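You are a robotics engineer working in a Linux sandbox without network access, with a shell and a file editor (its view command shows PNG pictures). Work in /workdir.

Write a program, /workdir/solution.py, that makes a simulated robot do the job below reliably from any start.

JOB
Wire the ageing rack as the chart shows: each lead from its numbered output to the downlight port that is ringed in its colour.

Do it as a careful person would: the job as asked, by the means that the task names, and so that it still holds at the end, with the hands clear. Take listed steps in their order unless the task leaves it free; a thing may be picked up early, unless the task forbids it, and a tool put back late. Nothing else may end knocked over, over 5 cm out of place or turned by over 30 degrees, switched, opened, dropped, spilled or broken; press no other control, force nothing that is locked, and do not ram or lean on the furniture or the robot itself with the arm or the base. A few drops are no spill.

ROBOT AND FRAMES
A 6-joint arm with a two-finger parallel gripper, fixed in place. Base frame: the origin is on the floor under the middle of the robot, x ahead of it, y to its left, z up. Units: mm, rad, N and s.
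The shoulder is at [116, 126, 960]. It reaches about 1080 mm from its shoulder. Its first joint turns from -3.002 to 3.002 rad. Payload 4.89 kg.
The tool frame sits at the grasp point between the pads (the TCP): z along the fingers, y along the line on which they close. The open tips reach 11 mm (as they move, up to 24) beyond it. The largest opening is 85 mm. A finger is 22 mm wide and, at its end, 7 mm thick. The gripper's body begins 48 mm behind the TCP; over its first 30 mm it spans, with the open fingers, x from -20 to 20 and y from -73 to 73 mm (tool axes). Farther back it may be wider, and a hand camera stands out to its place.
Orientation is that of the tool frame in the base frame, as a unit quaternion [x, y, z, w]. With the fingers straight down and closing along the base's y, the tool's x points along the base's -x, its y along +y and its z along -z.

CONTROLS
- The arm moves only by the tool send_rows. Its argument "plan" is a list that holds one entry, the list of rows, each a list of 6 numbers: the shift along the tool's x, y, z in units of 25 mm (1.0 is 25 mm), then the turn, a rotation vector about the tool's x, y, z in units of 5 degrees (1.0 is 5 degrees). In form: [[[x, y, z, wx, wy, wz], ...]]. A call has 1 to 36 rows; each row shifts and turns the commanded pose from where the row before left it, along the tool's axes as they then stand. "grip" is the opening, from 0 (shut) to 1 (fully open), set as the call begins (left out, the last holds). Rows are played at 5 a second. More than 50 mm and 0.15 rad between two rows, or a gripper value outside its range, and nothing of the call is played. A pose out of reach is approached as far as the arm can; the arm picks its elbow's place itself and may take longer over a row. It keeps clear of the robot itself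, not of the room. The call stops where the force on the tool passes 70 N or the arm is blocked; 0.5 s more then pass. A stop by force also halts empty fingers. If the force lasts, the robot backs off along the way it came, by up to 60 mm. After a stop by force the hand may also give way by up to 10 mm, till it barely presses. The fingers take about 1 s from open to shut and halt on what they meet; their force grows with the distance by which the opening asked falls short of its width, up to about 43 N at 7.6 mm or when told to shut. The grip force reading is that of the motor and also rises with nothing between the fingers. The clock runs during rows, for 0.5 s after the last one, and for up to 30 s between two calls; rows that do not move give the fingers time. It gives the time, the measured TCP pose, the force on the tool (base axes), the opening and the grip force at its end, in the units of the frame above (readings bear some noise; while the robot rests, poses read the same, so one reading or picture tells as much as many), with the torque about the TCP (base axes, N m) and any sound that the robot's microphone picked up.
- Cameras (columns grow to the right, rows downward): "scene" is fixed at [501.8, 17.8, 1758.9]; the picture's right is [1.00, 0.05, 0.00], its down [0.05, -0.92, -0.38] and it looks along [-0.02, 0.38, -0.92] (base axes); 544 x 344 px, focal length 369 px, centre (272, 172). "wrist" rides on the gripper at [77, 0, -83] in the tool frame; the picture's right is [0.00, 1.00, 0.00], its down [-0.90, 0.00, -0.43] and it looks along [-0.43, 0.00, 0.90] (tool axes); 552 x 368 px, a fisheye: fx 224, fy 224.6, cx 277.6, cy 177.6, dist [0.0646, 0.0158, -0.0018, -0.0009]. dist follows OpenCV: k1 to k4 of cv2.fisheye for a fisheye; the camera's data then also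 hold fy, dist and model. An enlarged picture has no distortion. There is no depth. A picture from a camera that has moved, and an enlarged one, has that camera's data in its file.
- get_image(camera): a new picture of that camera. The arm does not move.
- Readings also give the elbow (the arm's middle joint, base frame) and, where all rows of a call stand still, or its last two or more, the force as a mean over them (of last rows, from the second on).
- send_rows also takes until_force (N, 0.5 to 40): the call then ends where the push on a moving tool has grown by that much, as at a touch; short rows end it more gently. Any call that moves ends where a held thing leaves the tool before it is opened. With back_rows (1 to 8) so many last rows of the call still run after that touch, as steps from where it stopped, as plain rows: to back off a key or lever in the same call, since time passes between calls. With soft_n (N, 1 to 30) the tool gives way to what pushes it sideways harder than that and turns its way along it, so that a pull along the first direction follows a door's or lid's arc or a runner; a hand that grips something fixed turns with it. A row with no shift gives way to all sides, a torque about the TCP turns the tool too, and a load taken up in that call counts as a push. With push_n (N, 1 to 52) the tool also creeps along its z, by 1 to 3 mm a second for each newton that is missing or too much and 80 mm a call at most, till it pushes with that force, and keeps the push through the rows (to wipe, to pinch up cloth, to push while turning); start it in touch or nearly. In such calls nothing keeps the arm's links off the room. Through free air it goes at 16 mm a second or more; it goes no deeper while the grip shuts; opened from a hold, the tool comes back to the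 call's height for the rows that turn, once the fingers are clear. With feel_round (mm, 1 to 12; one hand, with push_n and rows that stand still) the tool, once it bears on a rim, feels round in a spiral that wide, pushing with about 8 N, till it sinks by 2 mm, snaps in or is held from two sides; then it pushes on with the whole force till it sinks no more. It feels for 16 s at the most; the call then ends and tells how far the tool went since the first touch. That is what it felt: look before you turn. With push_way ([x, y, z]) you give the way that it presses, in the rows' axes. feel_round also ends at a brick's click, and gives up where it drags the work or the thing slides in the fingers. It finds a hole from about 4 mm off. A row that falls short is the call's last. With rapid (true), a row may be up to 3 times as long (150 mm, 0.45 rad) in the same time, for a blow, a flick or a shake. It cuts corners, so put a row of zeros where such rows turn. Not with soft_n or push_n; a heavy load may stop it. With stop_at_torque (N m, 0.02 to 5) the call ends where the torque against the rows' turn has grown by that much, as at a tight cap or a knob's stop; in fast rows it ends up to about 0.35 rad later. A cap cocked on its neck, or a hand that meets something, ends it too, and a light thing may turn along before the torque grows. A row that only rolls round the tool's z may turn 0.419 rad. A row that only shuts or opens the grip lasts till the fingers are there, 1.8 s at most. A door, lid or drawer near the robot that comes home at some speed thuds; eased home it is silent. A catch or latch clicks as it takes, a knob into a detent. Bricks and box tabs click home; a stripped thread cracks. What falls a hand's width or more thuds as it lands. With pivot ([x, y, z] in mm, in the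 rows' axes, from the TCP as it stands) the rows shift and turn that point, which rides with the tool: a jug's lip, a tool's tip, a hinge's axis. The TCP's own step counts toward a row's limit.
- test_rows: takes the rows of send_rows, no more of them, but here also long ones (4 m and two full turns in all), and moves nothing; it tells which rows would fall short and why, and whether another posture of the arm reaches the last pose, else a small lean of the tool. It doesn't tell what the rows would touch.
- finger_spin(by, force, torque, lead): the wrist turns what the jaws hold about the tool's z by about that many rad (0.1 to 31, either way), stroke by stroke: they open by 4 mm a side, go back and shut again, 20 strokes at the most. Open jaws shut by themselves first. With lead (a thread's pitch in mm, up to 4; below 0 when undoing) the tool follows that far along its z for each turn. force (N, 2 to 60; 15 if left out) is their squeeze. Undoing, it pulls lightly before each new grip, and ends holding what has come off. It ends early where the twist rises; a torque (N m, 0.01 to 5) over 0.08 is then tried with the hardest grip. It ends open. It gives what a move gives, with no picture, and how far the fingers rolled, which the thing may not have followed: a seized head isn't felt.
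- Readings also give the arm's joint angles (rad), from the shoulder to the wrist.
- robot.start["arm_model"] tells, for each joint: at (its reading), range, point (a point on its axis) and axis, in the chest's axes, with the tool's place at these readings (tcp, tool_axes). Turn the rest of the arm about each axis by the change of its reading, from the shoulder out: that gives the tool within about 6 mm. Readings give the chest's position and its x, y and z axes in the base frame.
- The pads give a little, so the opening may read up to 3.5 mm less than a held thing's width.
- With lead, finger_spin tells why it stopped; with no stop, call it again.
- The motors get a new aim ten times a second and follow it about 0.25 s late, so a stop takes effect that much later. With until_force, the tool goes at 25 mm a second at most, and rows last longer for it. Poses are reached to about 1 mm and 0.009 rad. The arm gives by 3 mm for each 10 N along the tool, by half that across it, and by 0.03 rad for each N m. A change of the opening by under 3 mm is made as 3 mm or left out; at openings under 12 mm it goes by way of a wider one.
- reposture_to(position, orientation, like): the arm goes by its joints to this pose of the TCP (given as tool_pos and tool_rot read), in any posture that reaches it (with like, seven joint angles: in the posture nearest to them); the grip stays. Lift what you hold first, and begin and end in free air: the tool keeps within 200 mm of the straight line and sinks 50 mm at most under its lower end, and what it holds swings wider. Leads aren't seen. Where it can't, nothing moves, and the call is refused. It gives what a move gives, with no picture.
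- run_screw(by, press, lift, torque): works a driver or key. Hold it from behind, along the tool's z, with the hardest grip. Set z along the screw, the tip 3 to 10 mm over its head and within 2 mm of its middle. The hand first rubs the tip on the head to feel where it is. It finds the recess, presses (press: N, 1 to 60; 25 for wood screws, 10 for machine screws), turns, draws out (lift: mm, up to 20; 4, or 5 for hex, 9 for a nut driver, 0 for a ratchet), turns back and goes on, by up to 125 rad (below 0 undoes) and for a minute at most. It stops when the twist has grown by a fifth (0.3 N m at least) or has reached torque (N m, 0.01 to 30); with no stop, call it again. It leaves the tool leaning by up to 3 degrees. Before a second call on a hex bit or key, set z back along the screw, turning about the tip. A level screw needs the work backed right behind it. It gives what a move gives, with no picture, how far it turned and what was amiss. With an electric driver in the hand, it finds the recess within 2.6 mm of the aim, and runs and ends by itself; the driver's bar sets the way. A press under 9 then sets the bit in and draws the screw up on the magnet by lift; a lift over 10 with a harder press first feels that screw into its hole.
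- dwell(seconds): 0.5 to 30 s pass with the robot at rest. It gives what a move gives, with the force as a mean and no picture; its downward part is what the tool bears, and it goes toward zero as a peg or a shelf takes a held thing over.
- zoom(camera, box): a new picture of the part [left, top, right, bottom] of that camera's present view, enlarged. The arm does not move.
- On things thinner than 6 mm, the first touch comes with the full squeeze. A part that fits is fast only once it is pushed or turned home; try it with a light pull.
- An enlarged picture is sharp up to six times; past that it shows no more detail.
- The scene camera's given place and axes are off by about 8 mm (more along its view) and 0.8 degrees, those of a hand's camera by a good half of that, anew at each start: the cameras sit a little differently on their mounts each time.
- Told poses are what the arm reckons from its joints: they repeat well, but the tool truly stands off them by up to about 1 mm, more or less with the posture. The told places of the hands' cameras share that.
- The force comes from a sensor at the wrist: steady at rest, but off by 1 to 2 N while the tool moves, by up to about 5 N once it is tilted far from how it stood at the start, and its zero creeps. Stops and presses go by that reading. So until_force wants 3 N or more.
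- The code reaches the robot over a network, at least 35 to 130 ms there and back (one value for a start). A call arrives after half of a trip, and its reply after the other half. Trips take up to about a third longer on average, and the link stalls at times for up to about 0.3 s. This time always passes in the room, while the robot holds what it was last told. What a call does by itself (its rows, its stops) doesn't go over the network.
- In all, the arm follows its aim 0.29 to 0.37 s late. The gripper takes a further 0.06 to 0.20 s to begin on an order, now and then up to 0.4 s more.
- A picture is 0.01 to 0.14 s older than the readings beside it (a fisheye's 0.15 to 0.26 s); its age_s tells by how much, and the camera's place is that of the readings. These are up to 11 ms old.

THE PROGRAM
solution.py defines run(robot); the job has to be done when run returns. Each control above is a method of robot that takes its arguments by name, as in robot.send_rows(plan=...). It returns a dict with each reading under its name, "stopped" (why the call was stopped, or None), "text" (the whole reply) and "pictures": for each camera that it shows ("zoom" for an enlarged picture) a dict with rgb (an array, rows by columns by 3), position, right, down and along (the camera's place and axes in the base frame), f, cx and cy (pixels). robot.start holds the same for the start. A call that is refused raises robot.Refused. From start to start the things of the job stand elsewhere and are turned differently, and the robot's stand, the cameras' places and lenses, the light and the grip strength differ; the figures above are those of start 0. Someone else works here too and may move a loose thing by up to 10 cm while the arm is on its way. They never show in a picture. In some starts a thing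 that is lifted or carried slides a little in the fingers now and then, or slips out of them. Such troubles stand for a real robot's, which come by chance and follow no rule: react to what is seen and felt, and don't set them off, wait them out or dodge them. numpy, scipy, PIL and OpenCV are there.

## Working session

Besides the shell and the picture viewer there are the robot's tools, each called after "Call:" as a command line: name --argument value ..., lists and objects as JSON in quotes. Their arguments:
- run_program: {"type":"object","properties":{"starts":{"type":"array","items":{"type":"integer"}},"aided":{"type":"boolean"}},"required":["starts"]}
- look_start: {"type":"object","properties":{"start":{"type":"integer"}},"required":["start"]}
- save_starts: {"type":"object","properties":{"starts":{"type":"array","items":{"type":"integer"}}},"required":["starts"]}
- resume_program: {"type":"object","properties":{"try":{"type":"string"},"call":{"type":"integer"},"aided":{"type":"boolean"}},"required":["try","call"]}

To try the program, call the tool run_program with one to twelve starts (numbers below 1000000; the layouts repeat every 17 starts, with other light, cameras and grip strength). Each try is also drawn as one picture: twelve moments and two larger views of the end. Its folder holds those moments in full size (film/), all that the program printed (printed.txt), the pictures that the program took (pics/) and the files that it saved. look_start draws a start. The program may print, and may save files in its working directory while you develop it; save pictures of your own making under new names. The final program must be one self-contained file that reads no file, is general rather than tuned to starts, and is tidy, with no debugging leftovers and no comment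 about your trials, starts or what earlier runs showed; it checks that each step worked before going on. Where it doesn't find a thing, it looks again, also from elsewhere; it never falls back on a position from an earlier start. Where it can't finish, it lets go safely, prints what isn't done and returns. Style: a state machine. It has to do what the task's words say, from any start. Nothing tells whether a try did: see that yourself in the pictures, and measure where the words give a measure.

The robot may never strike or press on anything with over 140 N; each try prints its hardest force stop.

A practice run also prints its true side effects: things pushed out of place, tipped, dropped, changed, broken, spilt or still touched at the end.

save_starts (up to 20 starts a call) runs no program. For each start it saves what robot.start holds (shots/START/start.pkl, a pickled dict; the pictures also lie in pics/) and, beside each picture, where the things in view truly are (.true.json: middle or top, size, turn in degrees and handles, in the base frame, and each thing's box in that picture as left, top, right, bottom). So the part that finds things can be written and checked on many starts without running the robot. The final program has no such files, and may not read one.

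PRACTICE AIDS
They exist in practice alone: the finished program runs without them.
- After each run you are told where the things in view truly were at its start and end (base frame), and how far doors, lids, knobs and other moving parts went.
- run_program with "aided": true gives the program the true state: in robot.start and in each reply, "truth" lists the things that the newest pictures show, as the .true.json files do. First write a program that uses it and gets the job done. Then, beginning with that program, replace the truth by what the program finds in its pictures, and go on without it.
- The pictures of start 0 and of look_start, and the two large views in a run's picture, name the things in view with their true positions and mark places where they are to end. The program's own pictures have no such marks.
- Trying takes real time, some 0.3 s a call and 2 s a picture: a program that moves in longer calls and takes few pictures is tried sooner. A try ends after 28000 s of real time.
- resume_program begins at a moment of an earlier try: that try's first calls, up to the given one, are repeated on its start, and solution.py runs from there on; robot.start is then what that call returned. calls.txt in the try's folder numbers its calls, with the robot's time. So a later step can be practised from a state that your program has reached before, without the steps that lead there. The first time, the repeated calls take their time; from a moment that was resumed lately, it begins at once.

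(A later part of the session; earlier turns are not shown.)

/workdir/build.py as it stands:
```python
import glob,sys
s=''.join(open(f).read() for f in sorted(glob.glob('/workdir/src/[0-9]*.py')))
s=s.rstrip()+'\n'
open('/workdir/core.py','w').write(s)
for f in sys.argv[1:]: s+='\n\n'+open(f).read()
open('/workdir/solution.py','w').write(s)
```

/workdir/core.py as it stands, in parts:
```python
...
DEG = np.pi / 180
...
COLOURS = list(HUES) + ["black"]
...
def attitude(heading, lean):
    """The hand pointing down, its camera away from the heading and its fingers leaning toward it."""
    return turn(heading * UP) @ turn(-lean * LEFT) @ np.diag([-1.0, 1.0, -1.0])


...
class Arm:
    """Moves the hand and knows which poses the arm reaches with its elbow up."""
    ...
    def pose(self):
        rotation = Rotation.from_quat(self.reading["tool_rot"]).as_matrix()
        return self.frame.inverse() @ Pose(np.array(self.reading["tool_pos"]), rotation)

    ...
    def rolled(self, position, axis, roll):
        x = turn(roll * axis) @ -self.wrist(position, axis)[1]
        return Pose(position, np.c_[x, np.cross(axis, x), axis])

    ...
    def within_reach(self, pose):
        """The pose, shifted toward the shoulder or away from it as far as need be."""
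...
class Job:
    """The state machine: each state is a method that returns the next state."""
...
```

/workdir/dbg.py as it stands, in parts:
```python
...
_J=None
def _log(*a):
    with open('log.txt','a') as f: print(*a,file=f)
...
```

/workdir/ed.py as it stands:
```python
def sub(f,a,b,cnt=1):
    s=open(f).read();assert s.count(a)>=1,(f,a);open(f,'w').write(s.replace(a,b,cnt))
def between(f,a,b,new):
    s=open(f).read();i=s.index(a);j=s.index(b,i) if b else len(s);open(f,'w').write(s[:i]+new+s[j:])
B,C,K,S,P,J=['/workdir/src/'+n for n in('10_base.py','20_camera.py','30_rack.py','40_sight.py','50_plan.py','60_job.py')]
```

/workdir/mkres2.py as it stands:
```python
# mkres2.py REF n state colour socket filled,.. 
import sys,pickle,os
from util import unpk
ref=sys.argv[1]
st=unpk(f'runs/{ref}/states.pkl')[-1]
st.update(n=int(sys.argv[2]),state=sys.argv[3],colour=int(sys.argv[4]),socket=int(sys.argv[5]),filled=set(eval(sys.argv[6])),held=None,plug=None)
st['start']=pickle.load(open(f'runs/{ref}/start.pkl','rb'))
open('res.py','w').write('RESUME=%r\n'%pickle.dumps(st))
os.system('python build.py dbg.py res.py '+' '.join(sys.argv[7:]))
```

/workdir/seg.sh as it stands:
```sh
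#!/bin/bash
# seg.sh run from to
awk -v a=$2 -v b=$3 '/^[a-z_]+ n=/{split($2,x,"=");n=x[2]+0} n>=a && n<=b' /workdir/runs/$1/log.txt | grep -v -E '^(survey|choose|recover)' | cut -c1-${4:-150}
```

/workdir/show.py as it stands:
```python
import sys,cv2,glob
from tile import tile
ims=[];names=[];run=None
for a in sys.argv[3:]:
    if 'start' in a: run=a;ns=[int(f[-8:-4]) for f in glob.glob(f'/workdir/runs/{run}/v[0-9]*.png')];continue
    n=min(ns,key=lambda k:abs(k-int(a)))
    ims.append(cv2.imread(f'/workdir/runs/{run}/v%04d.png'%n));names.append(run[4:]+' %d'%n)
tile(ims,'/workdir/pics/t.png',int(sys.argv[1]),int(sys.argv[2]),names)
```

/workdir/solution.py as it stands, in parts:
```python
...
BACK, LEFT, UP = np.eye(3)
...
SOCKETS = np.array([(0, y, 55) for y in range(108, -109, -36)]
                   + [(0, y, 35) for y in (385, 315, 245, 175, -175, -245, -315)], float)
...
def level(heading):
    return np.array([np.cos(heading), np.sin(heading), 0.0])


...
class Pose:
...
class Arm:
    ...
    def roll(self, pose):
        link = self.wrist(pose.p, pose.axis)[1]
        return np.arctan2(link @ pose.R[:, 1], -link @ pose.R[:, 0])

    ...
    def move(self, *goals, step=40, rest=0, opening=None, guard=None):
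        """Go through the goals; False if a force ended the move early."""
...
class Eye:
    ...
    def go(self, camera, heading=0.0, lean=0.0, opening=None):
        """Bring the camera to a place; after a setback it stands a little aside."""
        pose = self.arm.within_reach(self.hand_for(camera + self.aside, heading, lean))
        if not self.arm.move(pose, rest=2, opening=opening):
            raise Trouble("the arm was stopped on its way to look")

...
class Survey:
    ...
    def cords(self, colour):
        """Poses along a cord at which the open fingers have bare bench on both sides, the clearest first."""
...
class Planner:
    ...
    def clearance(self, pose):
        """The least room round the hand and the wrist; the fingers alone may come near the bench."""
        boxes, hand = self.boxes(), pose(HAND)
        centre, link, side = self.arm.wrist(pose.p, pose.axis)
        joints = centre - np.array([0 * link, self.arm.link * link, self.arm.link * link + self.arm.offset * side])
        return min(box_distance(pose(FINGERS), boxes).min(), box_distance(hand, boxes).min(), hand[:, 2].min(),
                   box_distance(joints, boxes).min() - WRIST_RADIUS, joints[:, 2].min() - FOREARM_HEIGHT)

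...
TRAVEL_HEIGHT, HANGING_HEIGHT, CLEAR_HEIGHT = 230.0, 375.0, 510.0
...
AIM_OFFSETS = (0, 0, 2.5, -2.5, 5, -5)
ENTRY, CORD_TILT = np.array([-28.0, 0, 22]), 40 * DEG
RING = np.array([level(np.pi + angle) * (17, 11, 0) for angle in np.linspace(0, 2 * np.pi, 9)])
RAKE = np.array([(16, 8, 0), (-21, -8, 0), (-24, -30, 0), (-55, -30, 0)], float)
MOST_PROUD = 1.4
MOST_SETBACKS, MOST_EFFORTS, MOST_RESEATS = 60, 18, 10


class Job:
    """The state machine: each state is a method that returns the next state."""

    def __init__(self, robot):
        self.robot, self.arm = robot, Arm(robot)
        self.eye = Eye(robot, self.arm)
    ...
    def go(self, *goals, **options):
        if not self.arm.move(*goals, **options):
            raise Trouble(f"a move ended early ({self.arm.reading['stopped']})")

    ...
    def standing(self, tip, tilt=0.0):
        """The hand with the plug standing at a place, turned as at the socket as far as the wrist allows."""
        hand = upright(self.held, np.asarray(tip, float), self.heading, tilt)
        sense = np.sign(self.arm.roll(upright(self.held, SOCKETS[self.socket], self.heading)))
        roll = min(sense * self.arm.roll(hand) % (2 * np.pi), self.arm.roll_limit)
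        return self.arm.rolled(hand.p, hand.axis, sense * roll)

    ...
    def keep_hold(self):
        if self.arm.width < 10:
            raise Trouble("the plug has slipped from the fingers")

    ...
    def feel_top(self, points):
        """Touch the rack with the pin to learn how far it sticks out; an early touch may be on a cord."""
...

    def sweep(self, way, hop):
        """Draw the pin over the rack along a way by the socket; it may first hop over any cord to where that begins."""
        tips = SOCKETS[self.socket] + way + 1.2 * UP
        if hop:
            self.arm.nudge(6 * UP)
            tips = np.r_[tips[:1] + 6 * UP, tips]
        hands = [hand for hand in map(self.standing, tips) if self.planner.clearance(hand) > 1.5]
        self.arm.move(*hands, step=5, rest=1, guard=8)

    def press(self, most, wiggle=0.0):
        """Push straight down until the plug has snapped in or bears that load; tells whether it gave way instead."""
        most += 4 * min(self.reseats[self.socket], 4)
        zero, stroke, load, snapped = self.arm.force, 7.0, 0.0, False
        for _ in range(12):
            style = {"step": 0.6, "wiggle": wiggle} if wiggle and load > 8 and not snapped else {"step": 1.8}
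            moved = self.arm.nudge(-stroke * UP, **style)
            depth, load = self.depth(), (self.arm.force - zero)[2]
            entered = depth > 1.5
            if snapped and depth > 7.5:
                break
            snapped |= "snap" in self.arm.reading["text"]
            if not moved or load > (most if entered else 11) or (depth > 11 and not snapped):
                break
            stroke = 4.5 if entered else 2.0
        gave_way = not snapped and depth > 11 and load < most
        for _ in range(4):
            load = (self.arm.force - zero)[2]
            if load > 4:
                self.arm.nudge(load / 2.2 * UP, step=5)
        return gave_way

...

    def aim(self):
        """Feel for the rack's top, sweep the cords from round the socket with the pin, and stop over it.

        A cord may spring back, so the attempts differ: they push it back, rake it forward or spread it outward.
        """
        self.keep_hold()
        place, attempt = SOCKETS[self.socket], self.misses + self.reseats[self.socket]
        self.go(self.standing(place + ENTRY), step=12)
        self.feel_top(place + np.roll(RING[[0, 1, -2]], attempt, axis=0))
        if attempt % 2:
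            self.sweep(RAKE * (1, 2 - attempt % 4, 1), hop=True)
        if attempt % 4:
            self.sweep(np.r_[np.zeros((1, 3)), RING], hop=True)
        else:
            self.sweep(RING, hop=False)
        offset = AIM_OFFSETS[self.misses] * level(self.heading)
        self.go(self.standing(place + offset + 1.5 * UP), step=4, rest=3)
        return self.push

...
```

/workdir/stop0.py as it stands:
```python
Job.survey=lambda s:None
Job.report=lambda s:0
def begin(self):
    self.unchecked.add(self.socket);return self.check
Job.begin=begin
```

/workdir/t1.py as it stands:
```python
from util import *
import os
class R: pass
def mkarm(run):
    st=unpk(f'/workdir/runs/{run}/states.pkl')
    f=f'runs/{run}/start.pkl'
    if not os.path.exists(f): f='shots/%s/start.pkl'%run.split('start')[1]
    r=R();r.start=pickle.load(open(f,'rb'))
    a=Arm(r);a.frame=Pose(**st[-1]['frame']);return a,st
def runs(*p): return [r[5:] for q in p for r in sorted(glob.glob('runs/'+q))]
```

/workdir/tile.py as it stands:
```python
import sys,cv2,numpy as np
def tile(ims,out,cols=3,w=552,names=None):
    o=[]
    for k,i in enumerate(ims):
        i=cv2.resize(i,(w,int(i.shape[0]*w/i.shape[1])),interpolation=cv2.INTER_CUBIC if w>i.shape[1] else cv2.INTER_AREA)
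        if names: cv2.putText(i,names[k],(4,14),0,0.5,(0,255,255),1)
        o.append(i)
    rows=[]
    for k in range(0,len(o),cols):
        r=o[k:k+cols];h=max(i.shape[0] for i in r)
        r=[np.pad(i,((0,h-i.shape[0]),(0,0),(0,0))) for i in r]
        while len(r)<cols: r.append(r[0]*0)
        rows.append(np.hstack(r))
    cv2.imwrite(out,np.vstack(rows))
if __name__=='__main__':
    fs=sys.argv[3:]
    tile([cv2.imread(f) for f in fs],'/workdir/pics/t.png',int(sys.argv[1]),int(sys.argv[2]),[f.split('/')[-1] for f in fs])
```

View /workdir/pics/t.png

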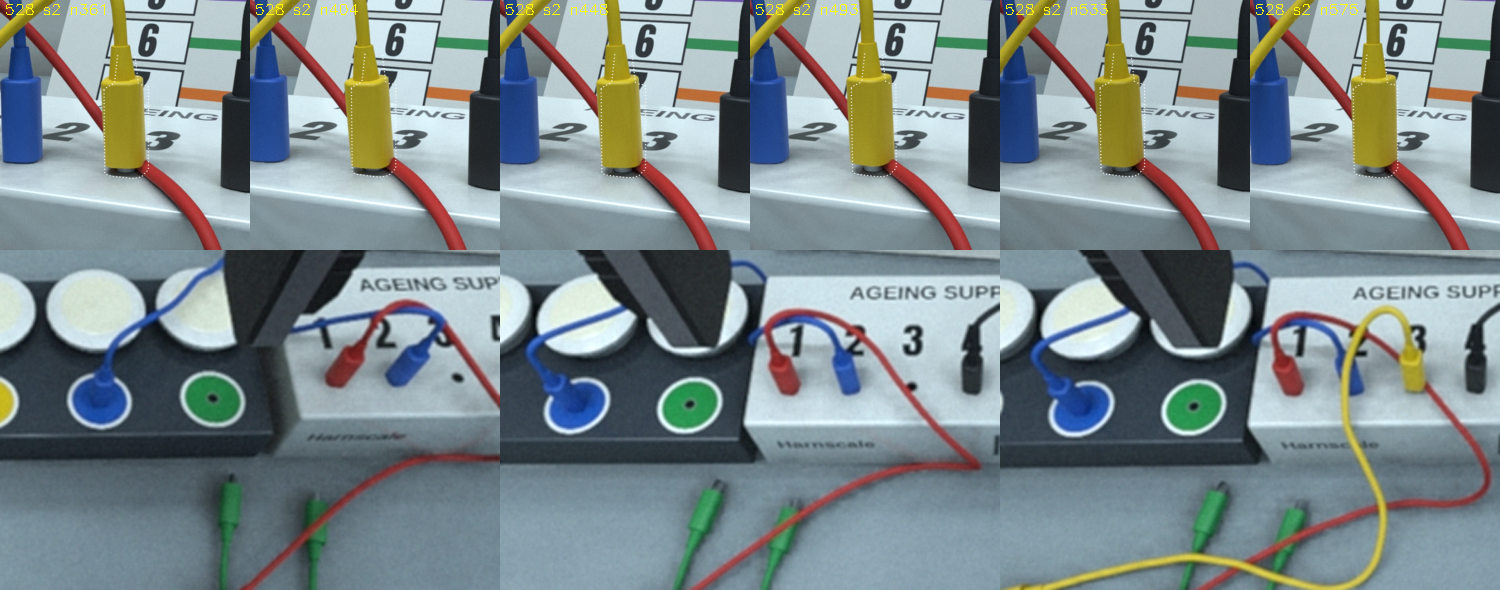

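```bash
cd /workdir && cat > e4.py <<'E'
from ed import *
between(J,'RING = np.array','MOST_PROUD = 1.4','')
sub(J,'''MOST_RESEATS = 60, 18, 10
''','''MOST_RESEATS = 60, 18, 10

# Ways on which the pin clears the cords from a socket, reckoned from its middle; each attempt has its own.
RING = np.array([level(np.pi + angle) * (17, 11, 0) for angle in np.linspace(0, 2 * np.pi, 9)])
FROM_INSIDE, FROM_BEHIND = np.r_[[(0, 0, 0)], RING], np.r_[[(26, 0, 0)], -RING]
RAKE = np.array([(22, 8, 0), (-21, -8, 0), (-24, -30, 0), (-55, -30, 0)])
SWEEPS = (RING,), (FROM_INSIDE,), (RAKE, FROM_INSIDE), (FROM_BEHIND,), (RAKE * (1, -1, 1), FROM_INSIDE)
''')
between(J,'    def sweep(self','    def press(self','''    def sweep(self, way):
        """Draw the pin over the rack along a way.  Unless that begins in front, it is reached over the cords."""
        if way[0, 0] >= 0:
            way = np.r_[[(-45, 0, 6), (-45, 0, 45), way[0] + 45 * UP], way]
        hands = [self.standing(SOCKETS[self.socket] + tip + 1.2 * UP) for tip in way]
        self.arm.move(*[hand for hand in hands if self.planner.clearance(hand) > 1.5], step=5, rest=1, guard=8)

''')
between(J,'    def aim(self):','        offset = AIM_OFFSETS','''    def aim(self):
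        """Feel for the rack's top.  Then sweep the cords from round the socket with the pin, and stop over it."""
        self.keep_hold()
        place, attempt = SOCKETS[self.socket], self.misses + self.reseats[self.socket]
        self.go(self.standing(place + ENTRY), step=12)
        self.feel_top(place + np.roll(RING[[0, 1, -2]], attempt, axis=0))
        for way in SWEEPS[attempt % len(SWEEPS)]:
            self.sweep(way)
''')
E
python e4.py && python build.py && awk 'length>120{print FILENAME": "FNR}' solution.py; python mkres2.py 020_start528 358 begin 2 2 "{0,1,3,6,9,11,12}" stop0.py
```

```text
(no output)
```

Call:
resume_program --try "019_start528" --call 358

```text
start 528: the program ran to its end; ended at 836 s after 32 calls; force stops 0; side effects: none; picture: runs/023_start528/film.png
truly, at the start (base frame, mm): red lead middle [553.0, 327.0, 743.0]; red plug middle [674.0, 321.0, 746.0], turned -105.0 degrees; red plug middle [660.0, 271.0, 746.0], turned -105.0 degrees; yellow lead middle [597.0, 473.0, 743.0]; yellow plug middle [718.0, 472.0, 746.0], turned -103.0 degrees; yellow plug middle [707.0, 421.0, 746.0], turned -103.0 degrees; blue lead middle [620.0, 40.0, 743.0]; blue plug middle [727.0, 96.0, 746.0], turned -75.0 degrees; blue plug middle [741.0, 46.0, 746.0], turned -75.0 degrees; green lead middle [631.0, 238.0, 743.0]; green plug middle [755.0, 245.0, 746.0], turned -104.0 degrees; green plug middle [743.0, 195.0, 746.0], turned -104.0 degrees; black lead middle [599.0, -114.0, 743.0]; black plug middle [718.0, -93.0, 746.0], turned -91.0 degrees; black plug middle [717.0, -145.0, 746.0], turned -93.0 degrees; orange lead middle [565.0, -47.0, 744.0]
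truly, at the end (base frame, mm): red lead middle [775.0, 146.0, 782.0]; red plug middle [816.0, 188.0, 808.0], turned 81.0 degrees; red plug middle [689.0, 262.0, 750.0], turned -93.0 degrees; yellow lead middle [766.0, 215.0, 789.0]; yellow plug middle [687.0, 377.0, 747.0], turned 31.0 degrees; yellow plug middle [816.0, 116.0, 809.0], turned 83.0 degrees; blue lead middle [860.0, 234.0, 806.0]; blue plug middle [815.0, 152.0, 809.0], turned -78.0 degrees; blue plug middle [815.0, 325.0, 788.0], turned 90.0 degrees; green lead middle [631.0, 238.0, 743.0]; green plug middle [755.0, 245.0, 746.0], turned -103.0 degrees; green plug middle [743.0, 195.0, 746.0], turned -104.0 degrees; black lead middle [884.0, -15.0, 837.0]; black plug middle [815.0, -95.0, 788.0], turned 97.0 degrees; black plug middle [815.0, 80.0, 809.0], turned 75.0 degrees; orange lead middle [858.0, -111.0, 820.0]
filled 8 sim 836 real 143 cpu 1
```

```bash
cd /workdir && r=$(ls -d runs/* | tail -1); echo == $r; grep -v -E '   fit|^      d |^review|^release|stopped in row 1[01]' $r/log.txt | cut -c1-100
```

```text
== runs/023_start528
check n=359 t=769 yellow 
reseat n=361 t=770 yellow 
approach n=370 t=794 yellow 
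   hold [-7.9  0.  23.3] 48.6 w 13.0
aim n=372 t=796 yellow 2
push n=379 t=816 yellow 2
      # 383  ['heard: snap']
check n=388 t=829 yellow 
```

```bash
cd /workdir && cat > stress.py <<'E'
import random as _rd
_aim0=Job.aim
def aim(self):
    global SWEEPS
    if self.misses+self.reseats[self.socket]==0:
        SWEEPS=SWEEPS[1:]+SWEEPS[:1];self.rot=getattr(self,'rot',0)+1
    _log('   sweep',(self.rot+self.misses+self.reseats[self.socket])%5)
    return _aim0(self)
Job.aim=aim
_send0=Arm.send
def send(self,rows,opening=None,**o):
    if _J and _J.state in('carry_first','carry_second','approach','pull_clear') and 10<self.width<15 and len(rows)>4 and _rd.random()<0.09:
        k=_rd.randrange(1,len(rows)-1)
        if not _send0(self,rows[:k],opening,**o): return False
        _send0(self,np.zeros((3,6)),26);_send0(self,np.zeros((3,6)),0)
        _log('DROP n=%d'%_J.robot.n,_J.state,COLOURS[_J.colour],self.pose.p,self.width)
        return _send0(self,rows[k:],None,**o)
    return _send0(self,rows,opening,**o)
Arm.send=send
E
python build.py dbg.py stress.py
```

```text
(no output)
```

Call:
run_program --starts '[601,602,603,604,605,606]' --aided true

```text
start 601: the program ran to its end; ended at 2027 s after 904 calls; force stops 0; side effects: none; picture: runs/024_start601/film.png
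truly, at the start (base frame, mm): red lead middle [382.0, 486.0, 742.0]; red plug middle [443.0, 591.0, 746.0], turned -43.0 degrees; red plug middle [481.0, 556.0, 746.0], turned -43.0 degrees; yellow lead middle [318.0, 642.0, 743.0]; yellow plug middle [394.0, 736.0, 746.0], turned -51.0 degrees; yellow plug middle [427.0, 696.0, 746.0], turned -51.0 degrees; blue lead middle [556.0, 430.0, 743.0]; blue plug middle [623.0, 534.0, 746.0], turned -45.0 degrees; blue plug middle [657.0, 492.0, 746.0], turned -44.0 degrees; green lead middle [484.0, 504.0, 743.0]; green plug middle [566.0, 598.0, 746.0], turned -63.0 degrees; green plug middle [589.0, 551.0, 746.0], turned -63.0 degrees; black lead middle [663.0, 294.0, 743.0]; black plug middle [774.0, 343.0, 746.0], turned -79.0 degrees; black plug middle [784.0, 292.0, 746.0], turned -79.0 degrees; orange lead middle [613.0, 393.0, 744.0]
truly, at the end (base frame, mm): red lead middle [548.0, 728.0, 804.0]; red plug middle [459.0, 834.0, 788.0], turned 134.0 degrees; red plug middle [655.0, 639.0, 808.0], turned 139.0 degrees; yellow lead middle [635.0, 718.0, 841.0]; yellow plug middle [510.0, 785.0, 789.0], turned -141.0 degrees; yellow plug middle [706.0, 588.0, 808.0], turned -132.0 degrees; blue lead middle [665.0, 729.0, 830.0]; blue plug middle [681.0, 613.0, 808.0], turned 138.0 degrees; blue plug middle [559.0, 736.0, 788.0], turned 123.0 degrees; green lead middle [726.0, 631.0, 827.0]; green plug middle [783.0, 511.0, 808.0], turned 136.0 degrees; green plug middle [608.0, 686.0, 788.0], turned -59.0 degrees; black lead middle [851.0, 530.0, 816.0]; black plug middle [856.0, 438.0, 788.0], turned 102.0 degrees; black plug middle [732.0, 562.0, 808.0], turned 109.0 degrees; orange lead middle [815.0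, 444.0, 798.0]
Setback in approach: the plug has slipped from the fingers
Setback in shift: the fingers shut on nothing
Setback in approach: the plug has slipped from the fingers
Setback in approach: the plug has slipped from the fingers
Setback in approach: the plug has slipped from the fingers
Setback in approach: the plug has slipped from the fingers
Setback in approach: the plug has slipped from the fingers
Setback in approach: the plug has slipped from the fingers
filled 14 sim 2027 real 3198 cpu 81

start 602: the program ran to its end; ended at 2196 s after 955 calls; force stops 0; side effects: none; picture: runs/024_start602/film.png
truly, at the start (base frame, mm): red lead middle [377.0, 494.0, 743.0]; red plug middle [387.0, 618.0, 746.0], turned -15.0 degrees; red plug middle [433.0, 598.0, 746.0], turned -18.0 degrees; yellow lead middle [304.0, 614.0, 743.0]; yellow plug middle [329.0, 733.0, 746.0], turned -24.0 degrees; yellow plug middle [376.0, 711.0, 746.0], turned -24.0 degrees; blue lead middle [493.0, 352.0, 743.0]; blue plug middle [505.0, 472.0, 746.0], turned -21.0 degrees; blue plug middle [555.0, 456.0, 746.0], turned -18.0 degrees; green lead middle [444.0, 469.0, 744.0]; green plug middle [514.0, 569.0, 746.0], turned -48.0 degrees; green plug middle [549.0, 530.0, 746.0], turned -49.0 degrees; black lead middle [683.0, 210.0, 744.0]; black plug middle [705.0, 330.0, 746.0], turned -26.0 degrees; black plug middle [751.0, 307.0, 746.0], turned -26.0 degrees; orange lead middle [480.0, 287.0, 744.0]
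truly, at the end (base frame, mm): red lead middle [457.0, 723.0, 837.0]; red plug middle [549.0, 603.0, 808.0], turned -39.0 degrees; red plug middle [354.0, 799.0, 788.0], turned 88.0 degrees; yellow lead middle [527.0, 676.0, 828.0]; yellow plug middle [403.0, 749.0, 788.0], turned -161.0 degrees; yellow plug middle [600.0, 552.0, 809.0], turned 139.0 degrees; blue lead middle [564.0, 676.0, 807.0]; blue plug middle [453.0, 700.0, 788.0], turned -77.0 degrees; blue plug middle [575.0, 578.0, 808.0], turned -34.0 degrees; green lead middle [634.0, 583.0, 822.0]; green plug middle [677.0, 476.0, 809.0], turned -5.0 degrees; green plug middle [502.0, 651.0, 788.0], turned 125.0 degrees; black lead middle [700.0, 474.0, 824.0]; black plug middle [626.0, 527.0, 808.0], turned 112.0 degrees; black plug middle [750.0, 403.0, 788.0], turned 107.0 degrees; orange lead middle [727.0, 410.0, 815.0]
Setback in carry_second: the plug has slipped from the fingers
Setback in approach: the plug has slipped from the fingers
Setback in approach: the plug has slipped from the fingers
Setback in approach: the plug sits badly in the fingers
Setback in aim: the plug has slipped from the fingers
Setback in choose: no loose red plug was seen
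Setback in approach: the plug has slipped from the fingers
Setback in approach: the plug has slipped from the fingers
filled 14 sim 2196 real 3628 cpu 82

start 603: the program ran to its end; ended at 2097 s after 936 calls; force stops 0; side effects: none; picture: runs/024_start603/film.png
truly, at the start (base frame, mm): red lead middle [347.0, 680.0, 743.0]; red plug middle [420.0, 780.0, 746.0], turned -44.0 degrees; red plug middle [447.0, 742.0, 746.0], turned -47.0 degrees; yellow lead middle [172.0, 733.0, 743.0]; yellow plug middle [254.0, 822.0, 746.0], turned -55.0 degrees; yellow plug middle [284.0, 780.0, 746.0], turned -55.0 degrees; blue lead middle [487.0, 516.0, 744.0]; blue plug middle [557.0, 615.0, 746.0], turned -47.0 degrees; blue plug middle [591.0, 578.0, 746.0], turned -51.0 degrees; green lead middle [428.0, 621.0, 744.0]; green plug middle [511.0, 709.0, 746.0], turned 140.0 degrees; green plug middle [531.0, 668.0, 746.0], turned 108.0 degrees; black lead middle [622.0, 328.0, 743.0]; black plug middle [697.0, 416.0, 746.0], turned -43.0 degrees; black plug middle [735.0, 381.0, 746.0], turned -43.0 degrees; orange lead middle [513.0, 457.0, 743.0]
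truly, at the end (base frame, mm): red lead middle [472.0, 867.0, 828.0]; red plug middle [549.0, 745.0, 808.0], turned -30.0 degrees; red plug middle [354.0, 940.0, 788.0], turned 134.0 degrees; yellow lead middle [523.0, 831.0, 820.0]; yellow plug middle [600.0, 694.0, 808.0], turned 144.0 degrees; yellow plug middle [403.0, 891.0, 788.0], turned -175.0 degrees; blue lead middle [550.0, 823.0, 823.0]; blue plug middle [453.0, 841.0, 788.0], turned -45.0 degrees; blue plug middle [575.0, 719.0, 808.0], turned 142.0 degrees; green lead middle [593.0, 698.0, 830.0]; green plug middle [502.0, 792.0, 788.0], turned -176.0 degrees; green plug middle [677.0, 617.0, 808.0], turned 165.0 degrees; black lead middle [745.0, 635.0, 813.0]; black plug middle [749.0, 545.0, 788.0], turned 112.0 degrees; black plug middle [626.0, 668.0, 808.0], turned 121.0 degrees; orange lead middle [720.0, 514.0, 792.0]
Setback in approach: the plug has slipped from the fingers
Setback in approach: the plug has slipped from the fingers
Setback in approach: the plug has slipped from the fingers
Setback in approach: the plug has slipped from the fingers
Setback in approach: the plug has slipped from the fingers
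Setback in approach: the plug has slipped from the fingers
Setback in approach: the plug has slipped from the fingers
Setback in aim: the plug has slipped from the fingers
Setback in choose: no loose orange plug was seen
Setback in approach: the plug has slipped from the fingers
filled 14 sim 2097 real 3376 cpu 97

start 604: the program ran to its end; ended at 2067 s after 888 calls; force stops 0; side effects: none; picture: runs/024_start604/film.png
truly, at the start (base frame, mm): red lead middle [433.0, 422.0, 743.0]; red plug middle [445.0, 544.0, 746.0], turned -16.0 degrees; red plug middle [496.0, 525.0, 746.0], turned -16.0 degrees; yellow lead middle [259.0, 475.0, 742.0]; yellow plug middle [326.0, 576.0, 746.0], turned -46.0 degrees; yellow plug middle [362.0, 538.0, 746.0], turned -46.0 degrees; blue lead middle [492.0, 316.0, 743.0]; blue plug middle [587.0, 393.0, 746.0], turned -63.0 degrees; blue plug middle [610.0, 347.0, 746.0], turned -63.0 degrees; green lead middle [445.0, 375.0, 744.0]; green plug middle [515.0, 475.0, 746.0], turned -49.0 degrees; green plug middle [550.0, 435.0, 746.0], turned -50.0 degrees; black lead middle [777.0, 121.0, 745.0]; black plug middle [768.0, 239.0, 746.0], turned -12.0 degrees; black plug middle [822.0, 238.0, 746.0], turned -14.0 degrees; orange lead middle [608.0, 273.0, 743.0]
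truly, at the end (base frame, mm): red lead middle [549.0, 661.0, 827.0]; red plug middle [620.0, 533.0, 808.0], turned -67.0 degrees; red plug middle [424.0, 728.0, 789.0], turned 132.0 degrees; yellow lead middle [608.0, 612.0, 833.0]; yellow plug middle [671.0, 482.0, 808.0], turned 135.0 degrees; yellow plug middle [475.0, 679.0, 789.0], turned 7.0 degrees; blue lead middle [637.0, 607.0, 811.0]; blue plug middle [646.0, 507.0, 809.0], turned 133.0 degrees; blue plug middle [524.0, 629.0, 788.0], turned 124.0 degrees; green lead middle [688.0, 524.0, 846.0]; green plug middle [573.0, 580.0, 788.0], turned 163.0 degrees; green plug middle [748.0, 405.0, 808.0], turned -75.0 degrees; black lead middle [800.0, 440.0, 807.0]; black plug middle [820.0, 332.0, 788.0], turned 135.0 degrees; black plug middle [697.0, 456.0, 809.0], turned 46.0 degrees; orange lead middle [797.0, 331.0, 804.0]
Setback in approach: the plug has slipped from the fingers
Setback in approach: the plug has slipped from the fingers
Setback in approach: the plug has slipped from the fingers
Setback in approach: the plug has slipped from the fingers
Setback in aim: the plug has slipped from the fingers
Setback in choose: no loose black plug was seen
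Setback in aim: the plug has slipped from the fingers
Setback in choose: no loose black plug was seen
filled 14 sim 2067 real 3445 cpu 100

start 605: the program ran to its end; ended at 2364 s after 1069 calls; force stops 0; side effects: ageing yellow lead a on the floor; ageing yellow lead b on the floor; picture: runs/024_start605/film.png
truly, at the start (base frame, mm): red lead middle [369.0, 521.0, 744.0]; red plug middle [363.0, 640.0, 746.0], turned -13.0 degrees; red plug middle [402.0, 638.0, 746.0], turned -1.0 degrees; yellow lead middle [304.0, 684.0, 743.0]; yellow plug middle [329.0, 802.0, 746.0], turned -24.0 degrees; yellow plug middle [377.0, 781.0, 746.0], turned -24.0 degrees; blue lead middle [551.0, 483.0, 743.0]; blue plug middle [596.0, 596.0, 746.0], turned -34.0 degrees; blue plug middle [639.0, 566.0, 746.0], turned -34.0 degrees; green lead middle [411.0, 570.0, 744.0]; green plug middle [490.0, 669.0, 746.0], turned -53.0 degrees; green plug middle [517.0, 621.0, 746.0], turned -45.0 degrees; black lead middle [517.0, 341.0, 742.0]; black plug middle [614.0, 416.0, 746.0], turned -64.0 degrees; black plug middle [635.0, 367.0, 746.0], turned -64.0 degrees; orange lead middle [597.0, 419.0, 743.0]
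truly, at the end (base frame, mm): red lead middle [509.0, 832.0, 832.0]; red plug middle [389.0, 905.0, 788.0], turned 134.0 degrees; red plug middle [585.0, 709.0, 808.0], turned 154.0 degrees; yellow lead middle [188.0, 500.0, 14.0]; blue lead middle [609.0, 770.0, 814.0]; blue plug middle [610.0, 684.0, 808.0], turned 93.0 degrees; blue plug middle [488.0, 806.0, 788.0], turned 131.0 degrees; green lead middle [673.0, 706.0, 836.0]; green plug middle [712.0, 582.0, 808.0], turned 135.0 degrees; green plug middle [537.0, 757.0, 788.0], turned 126.0 degrees; black lead middle [726.0, 552.0, 806.0]; black plug middle [661.0, 633.0, 809.0], turned 113.0 degrees; black plug middle [785.0, 509.0, 789.0], turned 118.0 degrees; orange lead middle [825.0, 527.0, 831.0]; orange plug middle [834.0, 460.0, 788.0], turned -68.0 degrees; orange plug middle [738.0, 557.0, 808.0], turned 110.0 degrees
Setback in approach: the plug has slipped from the fingers
Setback in approach: the plug has slipped from the fingers
Setback in approach: the plug has slipped from the fingers
Setback in approach: the plug has slipped from the fingers
Setback in aim: the plug has slipped from the fingers
Setback in choose: no loose purple plug was seen
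Setback in back_off: the plug did not go home
Setback in carry_second: the plug has slipped from the fingers
Setback in approach: the plug has slipped from the fingers
Setback in choose: no loose yellow plug was seen
Setback in lay_out: no free piece of the yellow cord was seen
Setback in choose: no loose yellow plug was seen
Setback in lay_out: no free piece of the yellow cord was seen
Setback in choose: no loose yellow plug was seen
Setback in lay_out: no free piece of the yellow cord was seen
Setback in choose: no loose yellow plug was seen
Setback in lay_out: no free piece of the yellow cord was seen
Setback in choose: no loose yellow plug was seen
Setback in lay_out: no free piece of the yellow cord was seen
Setback in choose: no loose yellow plug was seen
Setback in lay_out: no free piece of the yellow cord was seen
Setback in choose: no loose yellow plug was seen
Setback in lay_out: no free piece of the yellow cord was seen
Setback in choose: no loose yellow plug was seen
Not done: the yellow lead is not home in output 3.
Not done: the yellow lead is not home in its port.
filled 12 sim 2364 real 4000 cpu 101

start 606: the program ran to its end; ended at 1706 s after 754 calls; force stops 0; side effects: none; picture: runs/024_start606/film.png
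truly, at the start (base frame, mm): red lead middle [404.0, 493.0, 743.0]; red plug middle [448.0, 607.0, 746.0], turned -33.0 degrees; red plug middle [491.0, 578.0, 746.0], turned -33.0 degrees; yellow lead middle [279.0, 645.0, 743.0]; yellow plug middle [335.0, 753.0, 746.0], turned -40.0 degrees; yellow plug middle [375.0, 719.0, 746.0], turned -40.0 degrees; blue lead middle [534.0, 397.0, 743.0]; blue plug middle [603.0, 497.0, 746.0], turned -47.0 degrees; blue plug middle [639.0, 459.0, 746.0], turned -47.0 degrees; green lead middle [437.0, 424.0, 743.0]; green plug middle [504.0, 527.0, 746.0], turned -46.0 degrees; green plug middle [540.0, 489.0, 746.0], turned -46.0 degrees; black lead middle [599.0, 234.0, 743.0]; black plug middle [664.0, 337.0, 746.0], turned -45.0 degrees; black plug middle [701.0, 300.0, 746.0], turned -44.0 degrees; orange lead middle [684.0, 271.0, 743.0]
truly, at the end (base frame, mm): red lead middle [542.0, 710.0, 836.0]; red plug middle [424.0, 799.0, 788.0], turned -139.0 degrees; red plug middle [620.0, 603.0, 808.0], turned 78.0 degrees; yellow lead middle [564.0, 637.0, 805.0]; yellow plug middle [474.0, 750.0, 788.0], turned 128.0 degrees; yellow plug middle [671.0, 552.0, 808.0], turned 132.0 degrees; blue lead middle [635.0, 676.0, 810.0]; blue plug middle [524.0, 700.0, 788.0], turned -53.0 degrees; blue plug middle [646.0, 578.0, 808.0], turned 65.0 degrees; green lead middle [676.0, 600.0, 834.0]; green plug middle [572.0, 651.0, 788.0], turned -129.0 degrees; green plug middle [748.0, 476.0, 808.0], turned 135.0 degrees; black lead middle [803.0, 520.0, 824.0]; black plug middle [820.0, 403.0, 788.0], turned 134.0 degrees; black plug middle [697.0, 527.0, 808.0], turned 136.0 degrees; orange lead middle [827.0, 430.0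, 809.0]
Setback in approach: the plug has slipped from the fingers
Setback in carry_second: the plug has slipped from the fingers
Setback in approach: the plug has slipped from the fingers
Setback in approach: the plug has slipped from the fingers
filled 14 sim 1706 real 2737 cpu 81
```

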